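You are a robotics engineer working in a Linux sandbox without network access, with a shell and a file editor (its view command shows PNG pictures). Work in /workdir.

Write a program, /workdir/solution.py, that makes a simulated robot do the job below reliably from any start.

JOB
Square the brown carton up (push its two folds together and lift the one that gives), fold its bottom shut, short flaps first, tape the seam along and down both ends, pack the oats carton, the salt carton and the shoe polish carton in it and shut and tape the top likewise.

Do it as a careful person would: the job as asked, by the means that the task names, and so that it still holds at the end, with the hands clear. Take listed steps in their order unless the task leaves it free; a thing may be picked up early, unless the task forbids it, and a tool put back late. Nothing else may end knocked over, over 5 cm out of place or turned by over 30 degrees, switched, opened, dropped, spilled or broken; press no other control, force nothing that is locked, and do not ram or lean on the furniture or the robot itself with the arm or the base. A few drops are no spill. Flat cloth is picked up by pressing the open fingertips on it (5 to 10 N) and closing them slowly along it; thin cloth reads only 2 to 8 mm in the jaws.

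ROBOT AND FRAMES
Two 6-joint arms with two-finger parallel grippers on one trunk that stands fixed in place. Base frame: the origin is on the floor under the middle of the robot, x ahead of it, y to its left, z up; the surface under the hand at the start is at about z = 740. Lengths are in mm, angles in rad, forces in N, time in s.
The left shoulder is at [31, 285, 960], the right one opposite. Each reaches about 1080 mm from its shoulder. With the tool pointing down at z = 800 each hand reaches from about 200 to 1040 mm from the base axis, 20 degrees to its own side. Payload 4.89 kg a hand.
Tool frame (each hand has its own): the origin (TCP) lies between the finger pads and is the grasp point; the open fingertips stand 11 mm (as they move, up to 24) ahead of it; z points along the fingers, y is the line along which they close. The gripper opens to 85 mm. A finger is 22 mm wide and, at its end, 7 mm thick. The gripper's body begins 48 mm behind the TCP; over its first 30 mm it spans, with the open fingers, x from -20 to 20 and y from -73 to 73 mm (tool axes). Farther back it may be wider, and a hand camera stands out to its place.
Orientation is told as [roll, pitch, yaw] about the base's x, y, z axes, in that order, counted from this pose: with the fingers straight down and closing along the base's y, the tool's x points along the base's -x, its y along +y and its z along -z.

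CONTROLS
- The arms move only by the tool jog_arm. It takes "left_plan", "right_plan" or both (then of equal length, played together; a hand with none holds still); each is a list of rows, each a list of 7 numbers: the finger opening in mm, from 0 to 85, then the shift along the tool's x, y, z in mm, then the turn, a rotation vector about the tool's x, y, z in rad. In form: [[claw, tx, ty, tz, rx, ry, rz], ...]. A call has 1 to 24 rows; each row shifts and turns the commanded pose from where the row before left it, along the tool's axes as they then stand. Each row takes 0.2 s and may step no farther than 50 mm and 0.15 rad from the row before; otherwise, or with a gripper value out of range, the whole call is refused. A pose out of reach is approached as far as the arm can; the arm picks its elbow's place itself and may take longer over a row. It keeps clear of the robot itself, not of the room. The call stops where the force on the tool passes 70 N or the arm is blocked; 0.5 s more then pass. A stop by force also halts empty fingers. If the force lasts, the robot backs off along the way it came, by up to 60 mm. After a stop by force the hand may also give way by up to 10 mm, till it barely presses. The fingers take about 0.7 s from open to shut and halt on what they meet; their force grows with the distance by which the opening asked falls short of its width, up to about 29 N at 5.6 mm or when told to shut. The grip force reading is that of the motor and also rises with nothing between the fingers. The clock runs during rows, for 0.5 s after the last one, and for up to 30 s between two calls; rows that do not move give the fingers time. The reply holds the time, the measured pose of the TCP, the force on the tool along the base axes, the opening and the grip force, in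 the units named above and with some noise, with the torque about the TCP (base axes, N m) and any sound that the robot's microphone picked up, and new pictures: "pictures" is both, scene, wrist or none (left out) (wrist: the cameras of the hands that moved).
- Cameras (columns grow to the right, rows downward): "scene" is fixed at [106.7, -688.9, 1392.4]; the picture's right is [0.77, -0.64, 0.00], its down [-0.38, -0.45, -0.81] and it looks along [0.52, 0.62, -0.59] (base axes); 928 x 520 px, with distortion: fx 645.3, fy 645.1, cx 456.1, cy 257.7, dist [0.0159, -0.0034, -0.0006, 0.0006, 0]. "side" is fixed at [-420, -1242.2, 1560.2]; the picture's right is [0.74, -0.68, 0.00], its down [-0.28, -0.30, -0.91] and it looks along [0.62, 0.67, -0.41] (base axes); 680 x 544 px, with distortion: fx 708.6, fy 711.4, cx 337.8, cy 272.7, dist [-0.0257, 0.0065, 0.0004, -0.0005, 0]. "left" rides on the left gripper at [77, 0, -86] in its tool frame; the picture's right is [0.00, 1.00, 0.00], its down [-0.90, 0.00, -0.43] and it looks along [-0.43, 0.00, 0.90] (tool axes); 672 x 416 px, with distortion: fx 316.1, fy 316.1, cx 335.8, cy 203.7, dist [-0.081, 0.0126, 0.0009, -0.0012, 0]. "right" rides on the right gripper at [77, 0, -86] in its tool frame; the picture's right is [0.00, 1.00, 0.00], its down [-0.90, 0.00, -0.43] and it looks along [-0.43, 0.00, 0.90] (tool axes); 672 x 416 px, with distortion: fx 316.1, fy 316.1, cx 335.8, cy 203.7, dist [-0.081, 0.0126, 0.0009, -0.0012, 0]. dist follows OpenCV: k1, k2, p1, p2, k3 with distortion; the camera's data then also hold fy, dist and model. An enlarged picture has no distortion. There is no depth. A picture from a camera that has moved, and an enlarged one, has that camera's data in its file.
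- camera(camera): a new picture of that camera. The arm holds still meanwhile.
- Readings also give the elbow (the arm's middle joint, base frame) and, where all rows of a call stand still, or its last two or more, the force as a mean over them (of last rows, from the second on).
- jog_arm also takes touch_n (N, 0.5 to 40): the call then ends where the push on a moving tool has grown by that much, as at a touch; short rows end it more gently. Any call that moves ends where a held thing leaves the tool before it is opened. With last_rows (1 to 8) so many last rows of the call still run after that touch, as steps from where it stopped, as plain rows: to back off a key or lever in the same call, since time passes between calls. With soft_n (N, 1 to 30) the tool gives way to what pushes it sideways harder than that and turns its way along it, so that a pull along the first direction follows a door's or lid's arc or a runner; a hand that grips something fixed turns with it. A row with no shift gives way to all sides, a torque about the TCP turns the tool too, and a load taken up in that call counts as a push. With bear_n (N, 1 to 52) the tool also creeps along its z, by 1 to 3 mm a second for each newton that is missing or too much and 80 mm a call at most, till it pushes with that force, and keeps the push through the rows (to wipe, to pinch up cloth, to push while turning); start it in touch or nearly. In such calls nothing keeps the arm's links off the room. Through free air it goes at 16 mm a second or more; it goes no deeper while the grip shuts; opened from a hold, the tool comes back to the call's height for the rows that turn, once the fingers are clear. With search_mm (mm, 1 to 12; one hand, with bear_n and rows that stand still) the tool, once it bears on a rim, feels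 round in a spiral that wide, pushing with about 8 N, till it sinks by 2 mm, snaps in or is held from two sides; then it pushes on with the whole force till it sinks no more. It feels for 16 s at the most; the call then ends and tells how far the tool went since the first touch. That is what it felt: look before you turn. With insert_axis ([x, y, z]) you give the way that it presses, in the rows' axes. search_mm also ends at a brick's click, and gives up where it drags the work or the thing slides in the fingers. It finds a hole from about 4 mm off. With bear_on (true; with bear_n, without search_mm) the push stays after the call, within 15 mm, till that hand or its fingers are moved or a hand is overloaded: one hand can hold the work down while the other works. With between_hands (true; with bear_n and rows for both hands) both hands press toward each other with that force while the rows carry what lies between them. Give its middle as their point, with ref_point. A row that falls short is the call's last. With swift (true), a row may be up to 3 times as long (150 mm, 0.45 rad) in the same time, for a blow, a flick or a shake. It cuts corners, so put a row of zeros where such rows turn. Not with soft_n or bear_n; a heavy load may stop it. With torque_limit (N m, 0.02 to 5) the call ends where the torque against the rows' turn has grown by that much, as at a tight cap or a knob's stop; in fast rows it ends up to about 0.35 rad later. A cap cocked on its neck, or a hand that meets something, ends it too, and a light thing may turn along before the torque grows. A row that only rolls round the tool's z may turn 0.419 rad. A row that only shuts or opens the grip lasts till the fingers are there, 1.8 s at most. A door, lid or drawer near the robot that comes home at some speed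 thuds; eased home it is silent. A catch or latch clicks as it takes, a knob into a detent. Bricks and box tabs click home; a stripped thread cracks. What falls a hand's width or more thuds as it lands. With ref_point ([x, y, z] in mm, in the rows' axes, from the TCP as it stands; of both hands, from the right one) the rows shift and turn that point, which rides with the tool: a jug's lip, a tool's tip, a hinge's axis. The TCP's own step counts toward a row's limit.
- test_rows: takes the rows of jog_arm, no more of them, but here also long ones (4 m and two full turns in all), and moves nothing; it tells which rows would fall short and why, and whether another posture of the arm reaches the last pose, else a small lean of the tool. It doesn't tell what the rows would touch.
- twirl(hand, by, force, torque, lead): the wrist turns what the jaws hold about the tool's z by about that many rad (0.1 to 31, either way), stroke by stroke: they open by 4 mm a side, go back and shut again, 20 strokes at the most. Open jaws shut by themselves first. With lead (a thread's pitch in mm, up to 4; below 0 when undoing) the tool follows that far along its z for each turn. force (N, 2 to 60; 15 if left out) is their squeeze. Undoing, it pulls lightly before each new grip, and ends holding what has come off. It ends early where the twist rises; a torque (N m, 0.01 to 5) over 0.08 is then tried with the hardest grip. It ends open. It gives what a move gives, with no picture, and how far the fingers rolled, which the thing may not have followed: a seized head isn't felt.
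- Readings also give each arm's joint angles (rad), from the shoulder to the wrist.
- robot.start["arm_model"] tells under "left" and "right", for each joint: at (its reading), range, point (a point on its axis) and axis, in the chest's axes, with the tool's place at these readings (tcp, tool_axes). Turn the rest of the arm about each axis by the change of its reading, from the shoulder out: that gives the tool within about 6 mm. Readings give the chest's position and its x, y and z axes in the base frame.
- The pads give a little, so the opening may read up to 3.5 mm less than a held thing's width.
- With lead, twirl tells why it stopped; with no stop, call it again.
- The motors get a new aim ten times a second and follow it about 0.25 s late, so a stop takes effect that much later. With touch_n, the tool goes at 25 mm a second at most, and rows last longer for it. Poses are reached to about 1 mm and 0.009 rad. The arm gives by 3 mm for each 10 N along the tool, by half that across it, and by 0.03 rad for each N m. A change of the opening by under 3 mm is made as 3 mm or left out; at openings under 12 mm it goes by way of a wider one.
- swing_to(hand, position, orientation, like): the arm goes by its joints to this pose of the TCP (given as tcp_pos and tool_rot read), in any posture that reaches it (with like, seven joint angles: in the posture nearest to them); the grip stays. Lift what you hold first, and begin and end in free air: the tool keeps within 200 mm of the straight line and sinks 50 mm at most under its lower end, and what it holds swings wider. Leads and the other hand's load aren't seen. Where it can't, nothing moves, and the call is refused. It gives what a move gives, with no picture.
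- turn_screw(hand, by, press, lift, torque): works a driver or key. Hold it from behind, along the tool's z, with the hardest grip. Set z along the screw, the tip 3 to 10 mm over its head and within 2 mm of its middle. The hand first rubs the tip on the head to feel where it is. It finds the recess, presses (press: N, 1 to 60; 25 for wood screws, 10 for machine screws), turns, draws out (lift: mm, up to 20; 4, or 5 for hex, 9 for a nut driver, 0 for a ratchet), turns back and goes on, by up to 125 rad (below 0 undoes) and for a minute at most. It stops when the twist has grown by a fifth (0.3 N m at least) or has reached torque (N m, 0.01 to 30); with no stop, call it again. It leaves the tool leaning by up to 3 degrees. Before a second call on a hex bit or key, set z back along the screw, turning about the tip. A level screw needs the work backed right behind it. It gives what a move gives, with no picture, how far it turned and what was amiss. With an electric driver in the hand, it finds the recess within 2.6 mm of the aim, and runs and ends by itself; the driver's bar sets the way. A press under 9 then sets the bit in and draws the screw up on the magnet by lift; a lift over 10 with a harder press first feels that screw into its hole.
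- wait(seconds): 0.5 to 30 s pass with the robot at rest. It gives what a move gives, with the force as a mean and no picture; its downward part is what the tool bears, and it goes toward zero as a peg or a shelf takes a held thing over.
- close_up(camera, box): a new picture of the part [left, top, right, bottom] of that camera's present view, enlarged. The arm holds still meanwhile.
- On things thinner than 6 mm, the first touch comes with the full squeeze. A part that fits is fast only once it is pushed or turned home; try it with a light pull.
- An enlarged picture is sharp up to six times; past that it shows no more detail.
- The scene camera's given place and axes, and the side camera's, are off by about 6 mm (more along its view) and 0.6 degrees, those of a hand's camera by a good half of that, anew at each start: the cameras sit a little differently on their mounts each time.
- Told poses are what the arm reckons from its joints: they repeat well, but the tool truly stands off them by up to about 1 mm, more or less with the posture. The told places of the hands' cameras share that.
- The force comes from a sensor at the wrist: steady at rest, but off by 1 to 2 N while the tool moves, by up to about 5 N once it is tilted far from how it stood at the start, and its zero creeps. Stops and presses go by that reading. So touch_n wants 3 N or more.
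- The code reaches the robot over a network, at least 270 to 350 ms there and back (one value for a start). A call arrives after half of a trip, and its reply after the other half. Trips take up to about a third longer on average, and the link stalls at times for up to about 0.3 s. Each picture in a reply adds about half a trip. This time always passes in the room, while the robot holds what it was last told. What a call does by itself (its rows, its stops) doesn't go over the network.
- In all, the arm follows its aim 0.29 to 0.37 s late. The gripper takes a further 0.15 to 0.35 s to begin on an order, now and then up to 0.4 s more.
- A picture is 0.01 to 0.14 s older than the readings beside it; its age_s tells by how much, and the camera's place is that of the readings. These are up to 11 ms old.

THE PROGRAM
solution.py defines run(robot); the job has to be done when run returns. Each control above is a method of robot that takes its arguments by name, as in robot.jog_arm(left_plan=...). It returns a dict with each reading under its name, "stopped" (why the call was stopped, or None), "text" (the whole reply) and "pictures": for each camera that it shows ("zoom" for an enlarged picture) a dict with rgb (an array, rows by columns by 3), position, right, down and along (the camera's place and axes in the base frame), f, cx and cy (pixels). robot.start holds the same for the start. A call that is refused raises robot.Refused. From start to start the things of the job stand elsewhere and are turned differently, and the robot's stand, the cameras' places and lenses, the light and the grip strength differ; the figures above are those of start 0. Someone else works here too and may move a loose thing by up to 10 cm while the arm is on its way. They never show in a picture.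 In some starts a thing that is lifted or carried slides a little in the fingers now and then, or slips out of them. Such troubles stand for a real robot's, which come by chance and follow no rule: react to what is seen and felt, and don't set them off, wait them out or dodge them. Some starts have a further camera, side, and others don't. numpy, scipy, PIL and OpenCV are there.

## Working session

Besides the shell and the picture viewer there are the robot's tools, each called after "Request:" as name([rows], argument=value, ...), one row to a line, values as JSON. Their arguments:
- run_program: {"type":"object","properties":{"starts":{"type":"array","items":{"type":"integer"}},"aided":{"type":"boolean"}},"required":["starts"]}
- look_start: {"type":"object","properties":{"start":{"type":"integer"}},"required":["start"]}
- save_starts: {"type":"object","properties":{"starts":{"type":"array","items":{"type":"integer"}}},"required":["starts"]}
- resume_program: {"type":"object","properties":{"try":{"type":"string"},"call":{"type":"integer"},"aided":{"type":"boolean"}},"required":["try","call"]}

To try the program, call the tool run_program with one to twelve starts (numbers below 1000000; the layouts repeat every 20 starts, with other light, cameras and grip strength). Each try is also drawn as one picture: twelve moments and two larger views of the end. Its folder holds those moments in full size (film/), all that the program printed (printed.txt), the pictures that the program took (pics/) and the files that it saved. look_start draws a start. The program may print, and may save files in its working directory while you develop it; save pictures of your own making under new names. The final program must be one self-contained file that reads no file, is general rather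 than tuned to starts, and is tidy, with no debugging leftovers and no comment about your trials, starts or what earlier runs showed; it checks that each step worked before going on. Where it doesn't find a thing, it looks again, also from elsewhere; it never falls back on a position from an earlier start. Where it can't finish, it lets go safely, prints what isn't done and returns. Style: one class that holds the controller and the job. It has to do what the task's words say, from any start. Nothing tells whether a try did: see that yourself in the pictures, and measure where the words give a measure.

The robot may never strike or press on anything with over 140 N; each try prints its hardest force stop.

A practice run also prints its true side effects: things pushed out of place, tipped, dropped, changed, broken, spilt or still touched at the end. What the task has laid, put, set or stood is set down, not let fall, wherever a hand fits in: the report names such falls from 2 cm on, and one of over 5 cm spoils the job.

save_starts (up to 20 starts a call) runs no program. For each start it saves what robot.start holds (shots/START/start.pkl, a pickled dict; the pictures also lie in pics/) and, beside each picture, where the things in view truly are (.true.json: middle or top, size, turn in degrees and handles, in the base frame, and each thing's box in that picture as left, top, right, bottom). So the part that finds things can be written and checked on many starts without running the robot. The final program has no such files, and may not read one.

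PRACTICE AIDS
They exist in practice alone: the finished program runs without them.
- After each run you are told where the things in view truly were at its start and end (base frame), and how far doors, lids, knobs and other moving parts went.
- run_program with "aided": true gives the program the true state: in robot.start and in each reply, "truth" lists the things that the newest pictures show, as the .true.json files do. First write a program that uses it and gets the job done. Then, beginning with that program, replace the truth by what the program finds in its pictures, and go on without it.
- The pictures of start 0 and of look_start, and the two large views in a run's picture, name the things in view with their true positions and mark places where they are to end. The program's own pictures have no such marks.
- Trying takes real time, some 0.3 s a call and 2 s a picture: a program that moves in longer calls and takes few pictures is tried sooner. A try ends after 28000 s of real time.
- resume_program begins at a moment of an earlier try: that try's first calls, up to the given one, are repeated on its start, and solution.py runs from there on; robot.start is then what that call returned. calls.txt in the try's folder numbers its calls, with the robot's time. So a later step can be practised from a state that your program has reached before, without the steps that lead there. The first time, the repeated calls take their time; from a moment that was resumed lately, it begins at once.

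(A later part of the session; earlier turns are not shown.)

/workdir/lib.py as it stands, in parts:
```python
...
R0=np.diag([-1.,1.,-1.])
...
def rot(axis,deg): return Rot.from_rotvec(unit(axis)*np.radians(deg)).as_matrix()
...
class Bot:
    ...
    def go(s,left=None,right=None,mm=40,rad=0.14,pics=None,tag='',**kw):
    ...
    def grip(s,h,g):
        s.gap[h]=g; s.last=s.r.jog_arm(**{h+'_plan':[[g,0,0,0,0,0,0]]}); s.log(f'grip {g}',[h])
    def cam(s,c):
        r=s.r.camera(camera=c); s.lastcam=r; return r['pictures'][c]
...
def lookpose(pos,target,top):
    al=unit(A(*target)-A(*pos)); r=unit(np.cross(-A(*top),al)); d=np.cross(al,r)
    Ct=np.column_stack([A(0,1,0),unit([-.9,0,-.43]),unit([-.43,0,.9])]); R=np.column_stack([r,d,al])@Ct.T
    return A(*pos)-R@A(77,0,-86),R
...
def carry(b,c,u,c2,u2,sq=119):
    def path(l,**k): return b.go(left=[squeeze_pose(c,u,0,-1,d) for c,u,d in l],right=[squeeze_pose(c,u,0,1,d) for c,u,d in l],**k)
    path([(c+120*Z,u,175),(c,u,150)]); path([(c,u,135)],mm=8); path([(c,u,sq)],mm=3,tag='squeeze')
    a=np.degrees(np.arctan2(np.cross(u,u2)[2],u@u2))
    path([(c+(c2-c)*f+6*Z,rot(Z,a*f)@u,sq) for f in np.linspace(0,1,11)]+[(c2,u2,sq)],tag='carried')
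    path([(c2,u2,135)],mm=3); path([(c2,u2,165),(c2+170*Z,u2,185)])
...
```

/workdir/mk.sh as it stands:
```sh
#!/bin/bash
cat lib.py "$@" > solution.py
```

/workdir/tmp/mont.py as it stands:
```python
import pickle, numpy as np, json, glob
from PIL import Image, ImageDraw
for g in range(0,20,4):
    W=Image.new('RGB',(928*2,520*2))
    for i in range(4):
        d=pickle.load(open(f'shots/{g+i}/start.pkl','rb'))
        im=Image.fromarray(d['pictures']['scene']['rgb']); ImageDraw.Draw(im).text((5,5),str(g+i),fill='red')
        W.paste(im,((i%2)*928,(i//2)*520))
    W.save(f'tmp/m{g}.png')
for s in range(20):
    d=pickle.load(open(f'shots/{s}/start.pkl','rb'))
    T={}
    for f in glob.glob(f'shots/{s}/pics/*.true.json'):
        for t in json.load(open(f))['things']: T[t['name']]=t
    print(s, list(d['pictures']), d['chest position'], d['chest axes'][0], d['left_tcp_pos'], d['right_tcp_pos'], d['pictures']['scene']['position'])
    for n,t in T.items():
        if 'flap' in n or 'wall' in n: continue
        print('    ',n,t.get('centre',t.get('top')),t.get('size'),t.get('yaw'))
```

Request:
resume_program(try="011_start12", call=33, aided=true)

```text
start 12: the program ran to its end; ended at 141 s after 22 calls; force stops 3, the hardest at 100 N; side effects: none; picture: runs/012_start12/film.png
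truly, at the start (base frame, mm): brown carton middle [595.0, -130.0, 742.0], turned -90.0 degrees; oats carton middle [731.0, 108.0, 760.0], turned -9.0 degrees; brown carton inside top [550.0, -130.0, 828.0], turned -90.0 degrees; salt carton middle [596.0, 176.0, 758.0], turned 69.0 degrees; shoe polish carton middle [440.0, 84.0, 755.0], turned -153.0 degrees; brown carton right top flap middle [685.0, -335.0, 745.0], turned to -0.0 degrees (shut 90.0, open 0.0); brown carton back top flap middle [689.0, -300.0, 752.0], turned to 0.0 degrees (shut 90.0, open 0.0); brown carton right wall middle [595.0, -335.0, 745.0], turned to 2.0 degrees (shut 90.0, open 0.0); brown carton back wall middle [595.0, -300.0, 752.0], turned to 178.0 degrees (shut 90.0, open 0.0); red tape gun middle [619.0, -571.0, 769.0], turned 10.0 degrees; brown carton right bottom flap middle [505.0, -335.0, 745.0], turned to -0.0 degrees (shut 90.0, open 0.0); brown carton back bottom flap middle [501.0, -300.0, 752.0], turned to 0.0 degrees (shut 90.0, open 0.0); eight tile middle [590.0, 410.0, 777.0], turned -90.0 degrees; seven tile middle [660.0, 410.0, 777.0], turned -90.0 degrees; brown carton front top flap middle [689.0, -130.0, 742.0], turned to 0.0 degrees (shut 90.0, open 0.0); three tile middle [590.0, 460.0, 777.0], turned -90.0 degrees
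truly, at the end (base frame, mm): brown carton middle [498.0, -207.0, 876.0], turned -46.0 degrees; oats carton middle [731.0, 108.0, 760.0], turned -9.0 degrees; salt carton middle [597.0, 182.0, 758.0], turned 69.0 degrees; shoe polish carton middle [440.0, 84.0, 755.0], turned -153.0 degrees; brown carton back bottom flap middle [626.0, -90.0, 970.0], turned to 1.1 degrees (shut 90.0, open 0.0); brown carton front bottom flap middle [499.0, -206.0, 970.0], turned to 1.1 degrees (shut 90.0, open 0.0); brown carton right bottom flap middle [620.0, -206.0, 939.0], turned to 68.2 degrees (shut 90.0, open 0.0); brown carton left bottom flap middle [504.0, -91.0, 939.0], turned to 68.0 degrees (shut 90.0, open 0.0); brown carton back wall middle [626.0, -89.0, 876.0], turned to 92.1 degrees (shut 90.0, open 0.0); brown carton right wall middle [648.0, -235.0, 876.0], turned to 87.9 degrees (shut 90.0, open 0.0); brown carton left wall middle [477.0, -61.0, 876.0], turned to 87.9 degrees (shut 90.0, open 0.0); brown carton back top flap middle [626.0, -90.0, 783.0], turned to 1.3 degrees (shut 90.0, open 0.0); brown carton front top flap middle [498.0, -207.0, 783.0], turned to -0.6 degrees (shut 90.0, open 0.0); brown carton right top flap middle [647.0, -235.0, 787.0], turned to 0.0 degrees (shut 90.0, open 0.0); brown carton left top flap middle [477.0, -61.0, 787.0], turned to -0.0 degrees (shut 90.0, open 0.0); leaflet middle [969.0, -215.0, 873.0], turned -90.0 degrees
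truly, parts that move: brown carton right top flap turns from 90 (shut) to 0 (open) degrees: -0 at the start, -0 to -0 on the way, 0 at the end; brown carton back top flap turns from 90 (shut) to 0 (open) degrees: 0 at the start, 0 to 4.1 on the way, 1.3 at the end; brown carton right wall turns from 90 (shut) to 0 (open) degrees: 2 at the start, 2 to 89.9 on the way, 87.9 at the end; brown carton back wall turns from 90 (shut) to 0 (open) degrees: 178 at the start, 90.1 to 178 on the way, 92.1 at the end; brown carton right bottom flap turns from 90 (shut) to 0 (open) degrees: -0 at the start, -0 to 129.1 on the way, 68.2 at the end; brown carton back bottom flap turns from 90 (shut) to 0 (open) degrees: 0 at the start, 0 to 6.5 on the way, 1.1 at the end; brown carton front top flap turns from 90 (shut) to 0 (open) degrees: 0 at the start, -1.5 to 0.7 on the way, -0.6 at the end; brown carton left wall turns from 90 (shut) to 0 (open) degrees: 76.3 at the start, 76.3 to 89.9 on the way, 87.9 at the end
 err [-0.  -0.1 -0.7] 0.2d F [ 0.6 -0.8 -0.9] gap 85.0
   C [518.0, -231.0, 876.0] y-44.0 t90 bb=0.0 bt=0.0 bw=90.7 fb=0.0 lb=0.0 lt=0.0 lw=89.3 rb=-0.0 rt=-0.0 rw=89.3 
[ 580. -170.  876.] [ 71.5 -69.9   0. ]
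[119.3]  | l [ 468.2  -60.5 1003.4] err [-0.2  0.4 -0.2] 0.2d F [0.6 0.1 0.7] gap 0.0 | r [ 691.5 -278.9 1002.9] err [-0.1  0.2 -0.7] 0.2d F [0.  0.1 0.2] gap 0.0
[123.3] short | l [ 527.1 -119.1  919.4] err [-0.2 -0.6  2.1] 0.3d F [ 0.8 -0.1  4.3] gap 0.0 | r [ 632.  -220.7  918.9] err [-0.7  0.8  1.6] 0.3d F [-0.7  0.6  5. ] gap 0.0
   C [517.0, -231.0, 876.0] y-45.0 t90 bb=0.0 bt=0.1 bw=90.8 fb=0.0 ft=0.6 lb=128.5 lt=0.0 lw=89.2 rb=129.1 rt=-0.0 rw=89.2 
[126.4]  | l [ 526.6 -117.7 1076.8] err [-0.7  0.8 -0.5] 0.2d F [ 0.3  0.2 -0.3] gap 0.0 | r [ 632.3 -221.7 1076.5] err [-0.4 -0.2 -0.8] 0.2d F [-0.4  0.5  0.3] gap 0.0
   C [517.0, -231.0, 876.0] y-45.0 t90 bb=0.0 bt=0.2 bw=91.0 fb=0.0 ft=0.6 lb=68.4 lt=0.0 lw=89.0 rb=68.7 rt=-0.0 rw=89.0 
[130.8] at long | l [674.3 -72.1 995.8] err [-0.5  0.9 -0.4] 0.3d F [ 2.4 -0.8  0.9] gap 0.0 | r [ 485.  -266.9  995.4] err [-0.2  0.1 -0.8] 0.4d F [ 0.9  0.1 -2. ] gap 0.0
[133.0] long | l [ 654.9  -91.8 1006.7] err [0. 0. 0.] 0.0d F [5.9 3.3 1.6] gap 0.0 | r [ 513.9 -238.6 1006.5] err [0. 0. 0.] 0.0d F [-3.7 -3.8 -0.1] gap 0.0 STOP stopped in row 7 (left hand): the force on the tool passed its limit a
   C [523.0, -226.0, 876.0] y-46.0 t90 bb=6.4 bt=0.9 bw=90.1 fb=6.4 ft=-1.2 lb=68.6 lt=0.0 lw=89.9 rb=68.8 rt=-0.0 rw=89.9 
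[134.8] long | l [ 660.4  -88.8 1006.2] err [0. 0. 0.] 0.0d F [7.3 2.3 3.1] gap 0.0 | r [ 519.4 -236.4 1003.4] err [0. 0. 0.] 0.0d F [-2.  -4.3 -2. ] gap 0.0 STOP stopped in row 3 (right hand): the force on the tool passed its limit 
   C [528.0, -223.0, 878.0] y-46.0 t91 bb=6.4 bt=1.7 bw=90.1 fb=6.4 ft=-1.0 lb=68.7 lt=0.0 lw=89.9 rb=68.9 rt=-0.0 rw=89.9 
[136.7]  | l [ 661.8  -87.5 1006.3] err [0. 0. 0.] 0.0d F [5.  4.4 3.5] gap 0.0 | r [ 521.8 -235.  1002.5] err [0. 0. 0.] 0.0d F [-4.4 -5.2  0.5] gap 0.0 STOP stopped in row 3 (right hand): the force on the tool passed its limit 
   C [531.0, -222.0, 876.0] y-45.0 t90 bb=6.4 bt=4.1 bw=90.1 fb=6.5 ft=-1.5 lb=68.8 lt=0.0 lw=89.9 rb=68.9 rt=-0.0 rw=89.9 
[139.5]  | l [ 656.8  -91.6 1105.6] err [-0.1 -0.3 -1.7] 0.2d F [ 2.2 -1.3  0.8] gap 0.0 | r [ 503.7 -247.7 1105.9] err [ 0.6  1.  -1.4] 0.2d F [ 0.9  0.1 -2.4] gap 0.0
   C [498.0, -207.0, 876.0] y-46.0 t90 bb=1.1 bt=1.3 bw=92.1 fb=1.1 ft=-0.6 lb=68.0 lt=-0.0 lw=87.9 rb=68.2 rt=0.0 rw=87.9
```

```bash
cd /workdir
cat > e1.py <<'E'
def run(robot):
    b=Bot(robot)
    b.go(right=([600,-250,1050],R0,85),left=([600,200,1100],R0))
    P,R=lookpose([560,100,1200],[590,-250,1150],Z); R=lookpose([560,100,1200],[590,-250,1150],-Z); b.go(left=R); b.cam('left')
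    robot.close_up(camera='left',box=[170,30,500,330])
    b.go(right=([600,-250,1050],rot(Z,-90)@R0,85)); b.cam('left')
    b.grip('right',0); b.cam('left')
E
./mk.sh e1.py; grep -n "" runs/012_start12/calls.txt | sed -n '33,50p' | tr '\n' ' '
```

```text
33:33 102.7 s jog_arm 34:34 104.8 s jog_arm 35:35 106.2 s jog_arm 36:36 108.4 s jog_arm 37:37 111.8 s jog_arm 38:38 114.0 s jog_arm 39:39 116.3 s jog_arm 40:40 116.7 s camera 41:41 119.3 s jog_arm 42:42 123.3 s jog_arm 43:43 123.6 s camera 44:44 126.4 s jog_arm 45:45 126.7 s camera 46:46 130.8 s jog_arm 47:47 133.0 s jog_arm 48:48 133.3 s camera 49:49 134.8 s jog_arm 50:50 135.1 s camera 
```

Request:
run_program(starts=[9])

```text
start 9: the program ran to its end; ended at 13 s after 8 calls; force stops 0; side effects: none; picture: runs/013_start9/film.png
truly, at the start (base frame, mm): brown carton middle [587.0, -87.0, 742.0], turned -88.0 degrees; oats carton middle [748.0, 194.0, 760.0], turned 175.0 degrees; brown carton inside top [542.0, -88.0, 828.0], turned -88.0 degrees; salt carton middle [589.0, 142.0, 758.0], turned -57.0 degrees; shoe polish carton middle [475.0, 185.0, 755.0], turned 145.0 degrees; brown carton back wall middle [593.0, -256.0, 752.0], turned to 178.0 degrees (shut 90.0, open 0.0); brown carton back bottom flap middle [499.0, -260.0, 752.0], turned to 0.0 degrees (shut 90.0, open 0.0); brown carton right wall middle [594.0, -292.0, 745.0], turned to 2.0 degrees (shut 90.0, open 0.0); brown carton back top flap middle [687.0, -253.0, 752.0], turned to 0.0 degrees (shut 90.0, open 0.0); brown carton right bottom flap middle [505.0, -295.0, 745.0], turned to -0.0 degrees (shut 90.0, open 0.0); brown carton right top flap middle [684.0, -288.0, 745.0], turned to -0.0 degrees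 (shut 90.0, open 0.0); brown carton left wall middle [585.0, -51.0, 749.0], turned to 2.0 degrees (shut 90.0, open 0.0); brown carton front bottom flap middle [493.0, -90.0, 742.0], turned to 0.0 degrees (shut 90.0, open 0.0); brown carton front top flap middle [680.0, -83.0, 742.0], turned to 0.0 degrees (shut 90.0, open 0.0); brown carton left bottom flap middle [495.0, -55.0, 749.0], turned to 0.0 degrees (shut 90.0, open 0.0); brown carton left top flap middle [675.0, -48.0, 749.0], turned to 0.0 degrees (shut 90.0, open 0.0)
truly, at the end (base frame, mm): brown carton middle [587.0, -87.0, 742.0], turned -88.0 degrees; oats carton middle [748.0, 194.0, 760.0], turned 175.0 degrees; brown carton inside top [542.0, -88.0, 828.0], turned -88.0 degrees; salt carton middle [589.0, 142.0, 758.0], turned -57.0 degrees; shoe polish carton middle [475.0, 185.0, 755.0], turned 145.0 degrees; brown carton back wall middle [593.0, -256.0, 752.0], turned to 178.0 degrees (shut 90.0, open 0.0); brown carton right wall middle [594.0, -292.0, 745.0], turned to 2.0 degrees (shut 90.0, open 0.0); brown carton back top flap middle [687.0, -253.0, 752.0], turned to 0.0 degrees (shut 90.0, open 0.0); brown carton back bottom flap middle [499.0, -260.0, 752.0], turned to 0.0 degrees (shut 90.0, open 0.0); brown carton right top flap middle [684.0, -288.0, 745.0], turned to -0.0 degrees (shut 90.0, open 0.0); brown carton right bottom flap middle [505.0, -295.0, 745.0], turned to -0.0 degrees (shut 90.0, open 0.0); brown carton front top flap middle [680.0, -83.0, 742.0], turned to 0.0 degrees (shut 90.0, open 0.0); brown carton left wall middle [585.0, -51.0, 749.0], turned to 2.0 degrees (shut 90.0, open 0.0); brown carton front bottom flap middle [493.0, -90.0, 742.0], turned to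 0.0 degrees (shut 90.0, open 0.0); brown carton left top flap middle [675.0, -48.0, 749.0], turned to 0.0 degrees (shut 90.0, open 0.0); brown carton left bottom flap middle [495.0, -55.0, 749.0], turned to 0.0 degrees (shut 90.0, open 0.0)
truly, parts that move: brown carton back wall turns from 90 (shut) to 0 (open) degrees: 178 at the start, 178 to 178 on the way, 178 at the end; brown carton back bottom flap turns from 90 (shut) to 0 (open) degrees: 0 at the start, 0 to 0 on the way, 0 at the end; brown carton right wall turns from 90 (shut) to 0 (open) degrees: 2 at the start, 2 to 2 on the way, 2 at the end; brown carton back top flap turns from 90 (shut) to 0 (open) degrees: 0 at the start, 0 to 0 on the way, 0 at the end; brown carton right bottom flap turns from 90 (shut) to 0 (open) degrees: -0 at the start, -0 to -0 on the way, -0 at the end; brown carton right top flap turns from 90 (shut) to 0 (open) degrees: -0 at the start, -0 to -0 on the way, -0 at the end; brown carton left wall turns from 90 (shut) to 0 (open) degrees: 2 at the start, 2 to 2 on the way, 2 at the end; brown carton front bottom flap turns from 90 (shut) to 0 (open) degrees: 0 at the start, 0 to 0 on the way, 0 at the end
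[1.4]  | l [ 599.9  200.4 1100.2] err [-0.1  0.4  0.2] 0.1d F [-0.1 -0.3  0.3] gap 85.2 | r [ 599.8 -250.  1050.1] err [-0.2  0.   0.1] 0.1d F [-0.2  0.1 -0.4] gap 85.2
[5.2]  | l [ 569.3  -14.4 1216.7] err [-0.5 -0.6  0.2] 0.4d F [-1.7  2.1 -0.1] gap 85.2
[9.8]  | r [ 599.8 -249.9 1050. ] err [-0.2  0.1  0. ] 0.3d F [ 0.4 -0.2  0.3] gap 85.2
[12.5] grip 0 | r [ 599.8 -249.9 1050. ] err [-0.2  0.1  0. ] 0.1d F [ 0.2 -0.4  0.3] gap 0.0
```

```bash
cd /workdir; ls; cat lib.py; cat mk.sh; ls runs
```

```text
cam.py
e1.py
e_sq.py
kin.py
lib.py
mk.sh
mont.py
pics
runs
shots
solution.py
start0
tmp
import numpy as np, cv2, pickle
from scipy.spatial.transform import Rotation as Rot, Slerp
R0=np.diag([-1.,1.,-1.])
def A(*a): return np.array(a,float)
def unit(v): v=np.asarray(v,float); return v/np.linalg.norm(v)
def rpy2R(r): return Rot.from_euler('xyz',r).as_matrix()@R0
def R2rpy(R): return Rot.from_matrix(R@R0).as_euler('xyz')
def rot(axis,deg): return Rot.from_rotvec(unit(axis)*np.radians(deg)).as_matrix()
def frame(z,y):
    z=unit(z); y=np.asarray(y,float); y=unit(y-z*(y@z)); return np.column_stack([np.cross(y,z),y,z])
X,Y,Z=np.eye(3)
np.set_printoptions(precision=1,suppress=True,linewidth=200)
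class Bot:
    def __init__(s,robot):
        s.r=robot; s.last=robot.start; s.n=0
        s.cmd={h:s.meas(h) for h in('left','right')}
        s.gap={h:min(85,max(0,s.last[h+'_finger_gap'])) for h in('left','right')}
    def meas(s,h): return np.array(s.last[h+'_tcp_pos'],float),rpy2R(s.last[h+'_tool_rot'])
    def sync(s):
        for h in s.cmd: s.cmd[h]=s.meas(h)
    def force(s,h): return np.array(s.last[h+'_ft_force'],float)
    def rows(s,paths,mm,rad):
        cur={h:s.cmd[h] for h in paths}; out={h:[] for h in paths}; poses={h:[] for h in paths}
        for i in range(max(len(p) for p in paths.values())):
            tg={}; n=1
            for h,p in paths.items():
                w=p[min(i,len(p)-1)]
                P=cur[h][0] if w[0] is None else np.array(w[0],float); R=cur[h][1] if w[1] is None else w[1]
                if len(w)>2 and w[2] is not None: s.gap[h]=w[2]
                rv=Rot.from_matrix(cur[h][1].T@R).as_rotvec(); tg[h]=(P,R,rv)
                n=max(n,int(np.ceil(np.linalg.norm(P-cur[h][0])/mm-1e-6)),int(np.ceil(np.linalg.norm(rv)/rad-1e-6)))
            for h in paths:
                P,R,rv=tg[h]; d=(P-cur[h][0])/n; Rc=cur[h][1]; Pc=cur[h][0]; dR=Rot.from_rotvec(rv/n).as_matrix()
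                for k in range(n):
                    out[h].append([float(s.gap[h]),*map(float,Rc.T@d),*map(float,rv/n)]); Rc=Rc@dR; Pc=Pc+d; poses[h].append((Pc,Rc))
                cur[h]=(P,R)
        return out,poses
    def go(s,left=None,right=None,mm=40,rad=0.14,pics=None,tag='',**kw):
        paths={h:(p if isinstance(p,list) else [p]) for h,p in(('left',left),('right',right)) if p is not None}
        rows,poses=s.rows(paths,mm,rad); n=len(next(iter(rows.values())))
        for i in range(0,n,24):
            a={h+'_plan':r[i:i+24] for h,r in rows.items()}
            if pics and i+24>=n: a['pictures']=pics
            s.last=s.r.jog_arm(**a,**kw)
            for h in paths: s.cmd[h]=poses[h][min(n,i+24)-1]
            if s.last['stopped'] or any(k in kw for k in('bear_n','soft_n')):
                for h in paths: s.cmd[h]=s.meas(h)
            if s.last['stopped']: break
        s.log(tag,paths)
        return s.last['stopped']
    def log(s,tag,hs=('left','right')):
        t=f"[{s.last['time_s']:.1f}] {tag}"
        for h in hs:
            P,R=s.meas(h); e=np.degrees(Rot.from_matrix(R@s.cmd[h][1].T).as_rotvec())
            t+=f" | {h[0]} {P} err {P-s.cmd[h][0]} {np.linalg.norm(e):.1f}d F {s.force(h)} gap {s.last[h+'_finger_gap']}"
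        if s.last['stopped']: t+=' STOP '+str(s.last['stopped'])[:70]
        for k in s.last:
            if 'sound' in k or 'heard' in k: t+=f' {k}: {s.last[k]}'
        print(t)
    def grip(s,h,g):
        s.gap[h]=g; s.last=s.r.jog_arm(**{h+'_plan':[[g,0,0,0,0,0,0]]}); s.log(f'grip {g}',[h])
    def cam(s,c):
        r=s.r.camera(camera=c); s.lastcam=r; return r['pictures'][c]
    def truth(s,r=None):
        r=r or s.last; t=r.get('truth') or []
        if isinstance(t,dict): t=t['things']
        return {x['name']:x for x in t}
def G(zt,xg):
    zt=unit(zt); x=-unit(xg); return np.column_stack([x,np.cross(zt,x),zt])
def lookpose(pos,target,top):
    al=unit(A(*target)-A(*pos)); r=unit(np.cross(-A(*top),al)); d=np.cross(al,r)
    Ct=np.column_stack([A(0,1,0),unit([-.9,0,-.43]),unit([-.43,0,.9])]); R=np.column_stack([r,d,al])@Ct.T
    return A(*pos)-R@A(77,0,-86),R
def about(pose,c,axis,deg):
    Q=rot(axis,deg); return (c+Q@(pose[0]-c),Q@pose[1])
def gunlog(b,r=None):
    t=b.truth(r).get('red tape gun')
    if t: print('   gun',t['centre'],t['yaw'],t['tilt'],t.get('handles'))
def tipz(g): return 24-(57-np.sqrt(57**2-(g/2-5)**2))
def at(p,R,off,g=None): return (np.asarray(p,float)-R@np.asarray(off,float),R,g)
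SH={'right wall':'rw','back wall':'bw','left wall':'lw'}
def clog(b,r=None):
    T=b.truth(r); o='   '
    t=T.get('brown carton')
    if t: o+=f"C {t['centre']} y{t['yaw']} t{t['tilt']} "
    for n in sorted(T):
        if n.startswith('brown carton ') and 'now' in T[n]:
            w=n.split()[2:]; o+=''.join(x[0] for x in w[:2])+f"={T[n]['now']:.1f} "
    print(o)
def cpose(b,r=None):
    """centre of wall box, u (to right wall), w (to bottom), n (front->back)"""
    T=b.truth(r); g=lambda n:T.get('brown carton'+n); ws=[];us=[]
    for s in('front','back','left','right'):
        for e,sg in(('bottom',1),('top',-1)):
            f=g(f' {s} {e} flap')
            if f and g(f' {s} wall' if s!='front' else ''): ws.append(sg*(A(*f['pivot'])-g(f' {s} wall' if s!='front' else '')['centre']))
    w=unit(np.sum(ws,0))
    if g(' left wall') and g(' right wall'):
        l,r_=A(*g(' left wall')['centre']),A(*g(' right wall')['centre']); c=(l+r_)/2; u=unit(r_-l)
    else:
        f,k=A(*g('')['centre']),A(*g(' back wall')['centre']); c=(f+k)/2; u=unit(np.cross(unit(k-f),w))*-1
    return c,u,w
def peek(b,cam='scene'):
    r=b.r.camera(camera=cam); clog(b,r); return r
def squeeze_pose(c,u,al,side,d,beta=35,g=85):
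    r=rot(u,al)@Z; o=u*side; bt=np.radians(beta)
    z=-(np.cos(bt)*r+np.sin(bt)*o); x=np.cos(bt)*o-np.sin(bt)*r
    R=np.column_stack([x,np.cross(z,x),z]); return at(c+o*d,R,A(-11,0,tipz(g)),g)
def turn(b,c,u,h0,h1,a0=50,sq=119,end=None):
    """turn the carton by 90 deg about u. h0,h1: half heights below the centre before and after"""
    both=lambda c,al,d: dict(left=squeeze_pose(c,u,al,-1,d),right=squeeze_pose(c,u,al,1,d))
    def path(l,**k): 
        ps=[both(*x) for x in l]; return b.go(left=[p['left'] for p in ps],right=[p['right'] for p in ps],**k)
    path([(c+150*Z,a0,165),(c,a0,150)],tag='beside')
    path([(c,a0,135)],mm=8); path([(c,a0,sq)],mm=3,tag='squeeze'); peek(b)
    l=[]
    for f in range(0,91,6):
        z=740+h0*np.cos(np.radians(f))+h1*np.sin(np.radians(f))+8
        l.append((A(c[0],c[1],z),a0-f,sq))
    path(l,tag='turned'); peek(b)
    c=A(c[0],c[1],740+h1); path([(c,a0-90,sq)],mm=3,tag='down'); path([(c,a0-90,135)],mm=3); path([(c,a0-90,165),(c+100*Z,0,200)],tag='off')
def carry(b,c,u,c2,u2,sq=119):
    def path(l,**k): return b.go(left=[squeeze_pose(c,u,0,-1,d) for c,u,d in l],right=[squeeze_pose(c,u,0,1,d) for c,u,d in l],**k)
    path([(c+120*Z,u,175),(c,u,150)]); path([(c,u,135)],mm=8); path([(c,u,sq)],mm=3,tag='squeeze')
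    a=np.degrees(np.arctan2(np.cross(u,u2)[2],u@u2))
    path([(c+(c2-c)*f+6*Z,rot(Z,a*f)@u,sq) for f in np.linspace(0,1,11)]+[(c2,u2,sq)],tag='carried')
    path([(c2,u2,135)],mm=3); path([(c2,u2,165),(c2+170*Z,u2,185)])
def short_pose(c,u,side,a,r=62):
    o=u*side; R=G(-Z,-o); h=c+o*122+46*Z; d=np.cos(np.radians(a))*Z-np.sin(np.radians(a))*o; n=np.sin(np.radians(a))*Z+np.cos(np.radians(a))*o
    if a<=90: return at(h+r*d+2*n,R,A(-11,0,24),0)
    return at(h+(r-15)*d+2*n,R,A(11,0,24),0)
def long_pose(c,u,side,a,r=60,tilt=30):
    o=np.cross(Z,u)*side; R=rot(np.cross(Z,o),tilt)@G(-Z,-o); h=c+o*86.5+50.5*Z
    d=np.cos(np.radians(a))*Z-np.sin(np.radians(a))*o; n=np.sin(np.radians(a))*Z+np.cos(np.radians(a))*o
    k=min((A(-11,0,24),A(11,0,24)),key=lambda p:(R@p)@n)
    mid=h+r*d; off=(R@(k-A(0,0,24)))@n
    return at(mid+(2-off)*n,R,A(0,0,24),0)
#!/bin/bash
cat lib.py "$@" > solution.py
002_start12
003_start12
004_start17
005_start17
006_start17
007_start17
008_start12
009_start12
010_start12
011_start12
012_start12
013_start9
```

```bash
cd /workdir; cat e_sq.py; echo ------; cat e1.py; echo -----; cat cam.py; echo -----; cat kin.py; echo ----; cat mont.py; ls runs/013_start9/pics
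```

```text
def peek(b):
    r=b.r.camera(camera='scene'); clog(b,r)
def run(robot):
    b=Bot(robot); t=b.truth()['brown carton']; c=A(*t['centre'][:2],740); u=rot(Z,t['yaw'])@X; v=np.cross(Z,u)
    Aa=c-120*u
    RL=frame(-Z,v); RR=frame(-Z,-v); g=60
    ll=A(-11,0,tipz(g))
    b.go(left=[at(Aa-3*u+100*Z,RL,ll,g),at(Aa-3*u+1.5*Z,RL,ll,g)],right=[at(c+300*u+100*Z,RR,ll,g),at(c+300*u+1.5*Z,RR,ll,g)],tag='down')
    b.go(right=at(c+275*u+1.5*Z,RR,ll),mm=2,touch_n=5,tag='push'); 
    P=b.cmd['right'][0]+RR@ll
    b.go(left=at(Aa-3*u+8*u+1.5*Z,RL,ll),right=at(P-8*u,RR,ll),mm=2,tag='push')
    B=P-170*u; B[2]=743.5; ct=A(-11,0,tipz(g)-9)
    def arc(th):
        d=np.cos(np.radians(th))*u+np.sin(np.radians(th))*Z; C=B+170*d; dg=unit(C-(B-240*u))
        pre=max(2,8*min(1,6/th))
        return at(C-pre*dg+Z*1*(th<3),rot(v,-th/4)@RR,ct)
    def lf(th):
        k=max(0,min(45,th-60)); R=rot(v,-k)@RL
        return at(Aa-3*u+8*min(1,6/th)*u+(1.5+22*np.sin(np.radians(k)))*Z,R,ll)
    def sweep(l,tag): b.go(left=[lf(a) for a in l],right=[arc(a) for a in l],tag=tag)
    sweep([3,4,5,6,8,10,13,16,20],'20'); peek(b)
    sweep(range(25,61,5),'60'); peek(b)
    prev=60
    for top in(90,110,125):
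        sweep(range(prev+5,top+1,5),f'{top}'); peek(b)
        P,R=b.cmd['right']
        l=[arc(a) for a in range(top,top-41,-5)]
        b.go(right=l,tag='back'); peek(b); b.last=robot.wait(seconds=5); peek(b)
        b.go(right=l[::-1]); prev=top
------
def run(robot):
    b=Bot(robot)
    b.go(right=([600,-250,1050],R0,85),left=([600,200,1100],R0))
    P,R=lookpose([560,100,1200],[590,-250,1150],Z); R=lookpose([560,100,1200],[590,-250,1150],-Z); b.go(left=R); b.cam('left')
    robot.close_up(camera='left',box=[170,30,500,330])
    b.go(right=([600,-250,1050],rot(Z,-90)@R0,85)); b.cam('left')
    b.grip('right',0); b.cam('left')
-----
import numpy as np, cv2, json
from PIL import Image
class Cam:
    def __init__(s,d):
        if isinstance(d,str):
            p=d; d=json.load(open(p.replace('.png','.json'))); d['rgb']=np.array(Image.open(p).convert('RGB'))
        s.rgb=d['rgb']; s.P=np.array(d['position'],float); s.R=np.array([d['right'],d['down'],d['along']],float)
        s.K=np.array([[d['f'],0,d['cx']],[0,d.get('fy',d['f']),d['cy']],[0,0,1]]); s.D=np.array(d.get('dist',[0]*5),float)
    def proj(s,X):
        X=np.asarray(X,float); c=(X-s.P)@s.R.T; x=c[...,0]/c[...,2]; y=c[...,1]/c[...,2]; r=x*x+y*y; k1,k2,p1,p2,k3=s.D
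        g=1+k1*r+k2*r*r+k3*r**3
        return np.stack([s.K[0,0]*(x*g+2*p1*x*y+p2*(r+2*x*x))+s.K[0,2],s.K[1,1]*(y*g+p1*(r+2*y*y)+2*p2*x*y)+s.K[1,2]],-1)
    def ray(s,uv):
        n=cv2.undistortPoints(np.asarray(uv,float).reshape(-1,1,2),s.K,s.D).reshape(-1,2)
        return np.c_[n,np.ones(len(n))]@s.R
    def onz(s,uv,z):
        r=s.ray(uv); return s.P+r*((z-s.P[2])/r[:,2])[:,None]
    def ortho(s,O,U,V,nu,nv,px=1.):
        u,v=np.meshgrid(np.arange(nu)*px,np.arange(nv)*px)
        m=s.proj(np.asarray(O,float)+u[...,None]*np.asarray(U,float)+v[...,None]*np.asarray(V,float)).astype(np.float32)
        return cv2.remap(s.rgb,m[...,0],m[...,1],cv2.INTER_CUBIC)
-----
import numpy as np, pickle
from lib import *
M=pickle.load(open('/workdir/shots/0/start.pkl','rb'))['arm_model']; CH=A(0,0,960)
def fk(h,q,pts=False):
    m=M[h]; R=np.eye(3); t=np.zeros(3); ax=[]; pt=[]
    for i in range(7):
        a=np.array(m['axis'][i]); p=np.array(m['point'][i]); ax.append(R@a); pt.append(R@p+t+CH)
        Q=Rot.from_rotvec(a*(q[i]-m['at'][i])).as_matrix(); t=R@(p-Q@p)+t; R=R@Q
    P=R@np.array(m['tcp'])+t+CH; T=R@np.array(m['tool_axes']).T
    return (P,T,np.array(ax),np.array(pt))
def ik(h,P,R,q,it=30):
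    q=np.array(q,float)
    for _ in range(it):
        p,T,ax,pt=fk(h,q); e=np.r_[(P-p)/300,Rot.from_matrix(R@T.T).as_rotvec()]
        if np.abs(e).max()<1e-3: break
        J=np.vstack([np.cross(ax,p-pt).T/300,ax.T]); d=J.T@np.linalg.solve(J@J.T+1e-4*np.eye(6),e); q+=d*min(1,.3/np.abs(d).max())
    return q,np.abs(e).max()
def follow(h,poses,q=None,show=True):
    q=np.array(M[h]['at']) if q is None else q; P,R=fk(h,q)[:2]; rg=np.array(M[h]['range'])
    for P1,R1 in poses:
        P1=np.array(P1,float); rv=Rot.from_matrix(R1@R.T).as_rotvec(); n=int(max(np.linalg.norm(P1-P)/25,np.linalg.norm(rv)/.07,1)); bad=0; st=0
        for k in range(1,n+1):
            q0=q; q,e=ik(h,P+(P1-P)*k/n,Rot.from_rotvec(rv*k/n).as_matrix()@R,q); st=max(st,np.abs(q-q0).max())
            bad=max(bad,e>5e-3,2*((q<rg[:,0]-1e-6)|(q>rg[:,1]+1e-6)).any())
        P,R=P1,R1; pt=fk(h,q)[3]
        if show: print(h[0],P.round(),'q',np.degrees(q[[0,1,3,4,5,6]]).round(),'step %.2f'%st,'BAD%d'%bad if bad else '','elbow',pt[3].round(),'w1',pt[4].round(),'w2',pt[5].round(),'w3',pt[6].round())
    return q
----
import sys
from PIL import Image, ImageDraw
import os
out,cols,w=sys.argv[1],int(sys.argv[2]),int(sys.argv[3]); fs=sys.argv[4:]
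ims=[Image.open(f).convert('RGB') for f in fs]; ims=[i.resize((w,int(i.height*w/i.width)),Image.LANCZOS) for i in ims]
h=max(i.height for i in ims); W=Image.new('RGB',(w*cols,h*((len(ims)+cols-1)//cols)))
for k,(i,f) in enumerate(zip(ims,fs)):
    ImageDraw.Draw(i).text((4,4),os.path.basename(f),fill='red'); W.paste(i,(k%cols*w,k//cols*h))
W.save(out)
000_left.json
000_left.png
000_right.json
000_right.png
000_scene.json
000_scene.png
000_side.json
000_side.png
004_left.json
004_left.png
005_zoom.json
005_zoom.png
007_left.json
007_left.png
010_left.json
010_left.png
```

```bash
cd /workdir; python3 mont.py tmp/m.png 2 700 runs/013_start9/pics/004_left.png runs/013_start9/pics/005_zoom.png runs/013_start9/pics/007_left.png runs/013_start9/pics/010_left.png
```

```text
(no output)
```

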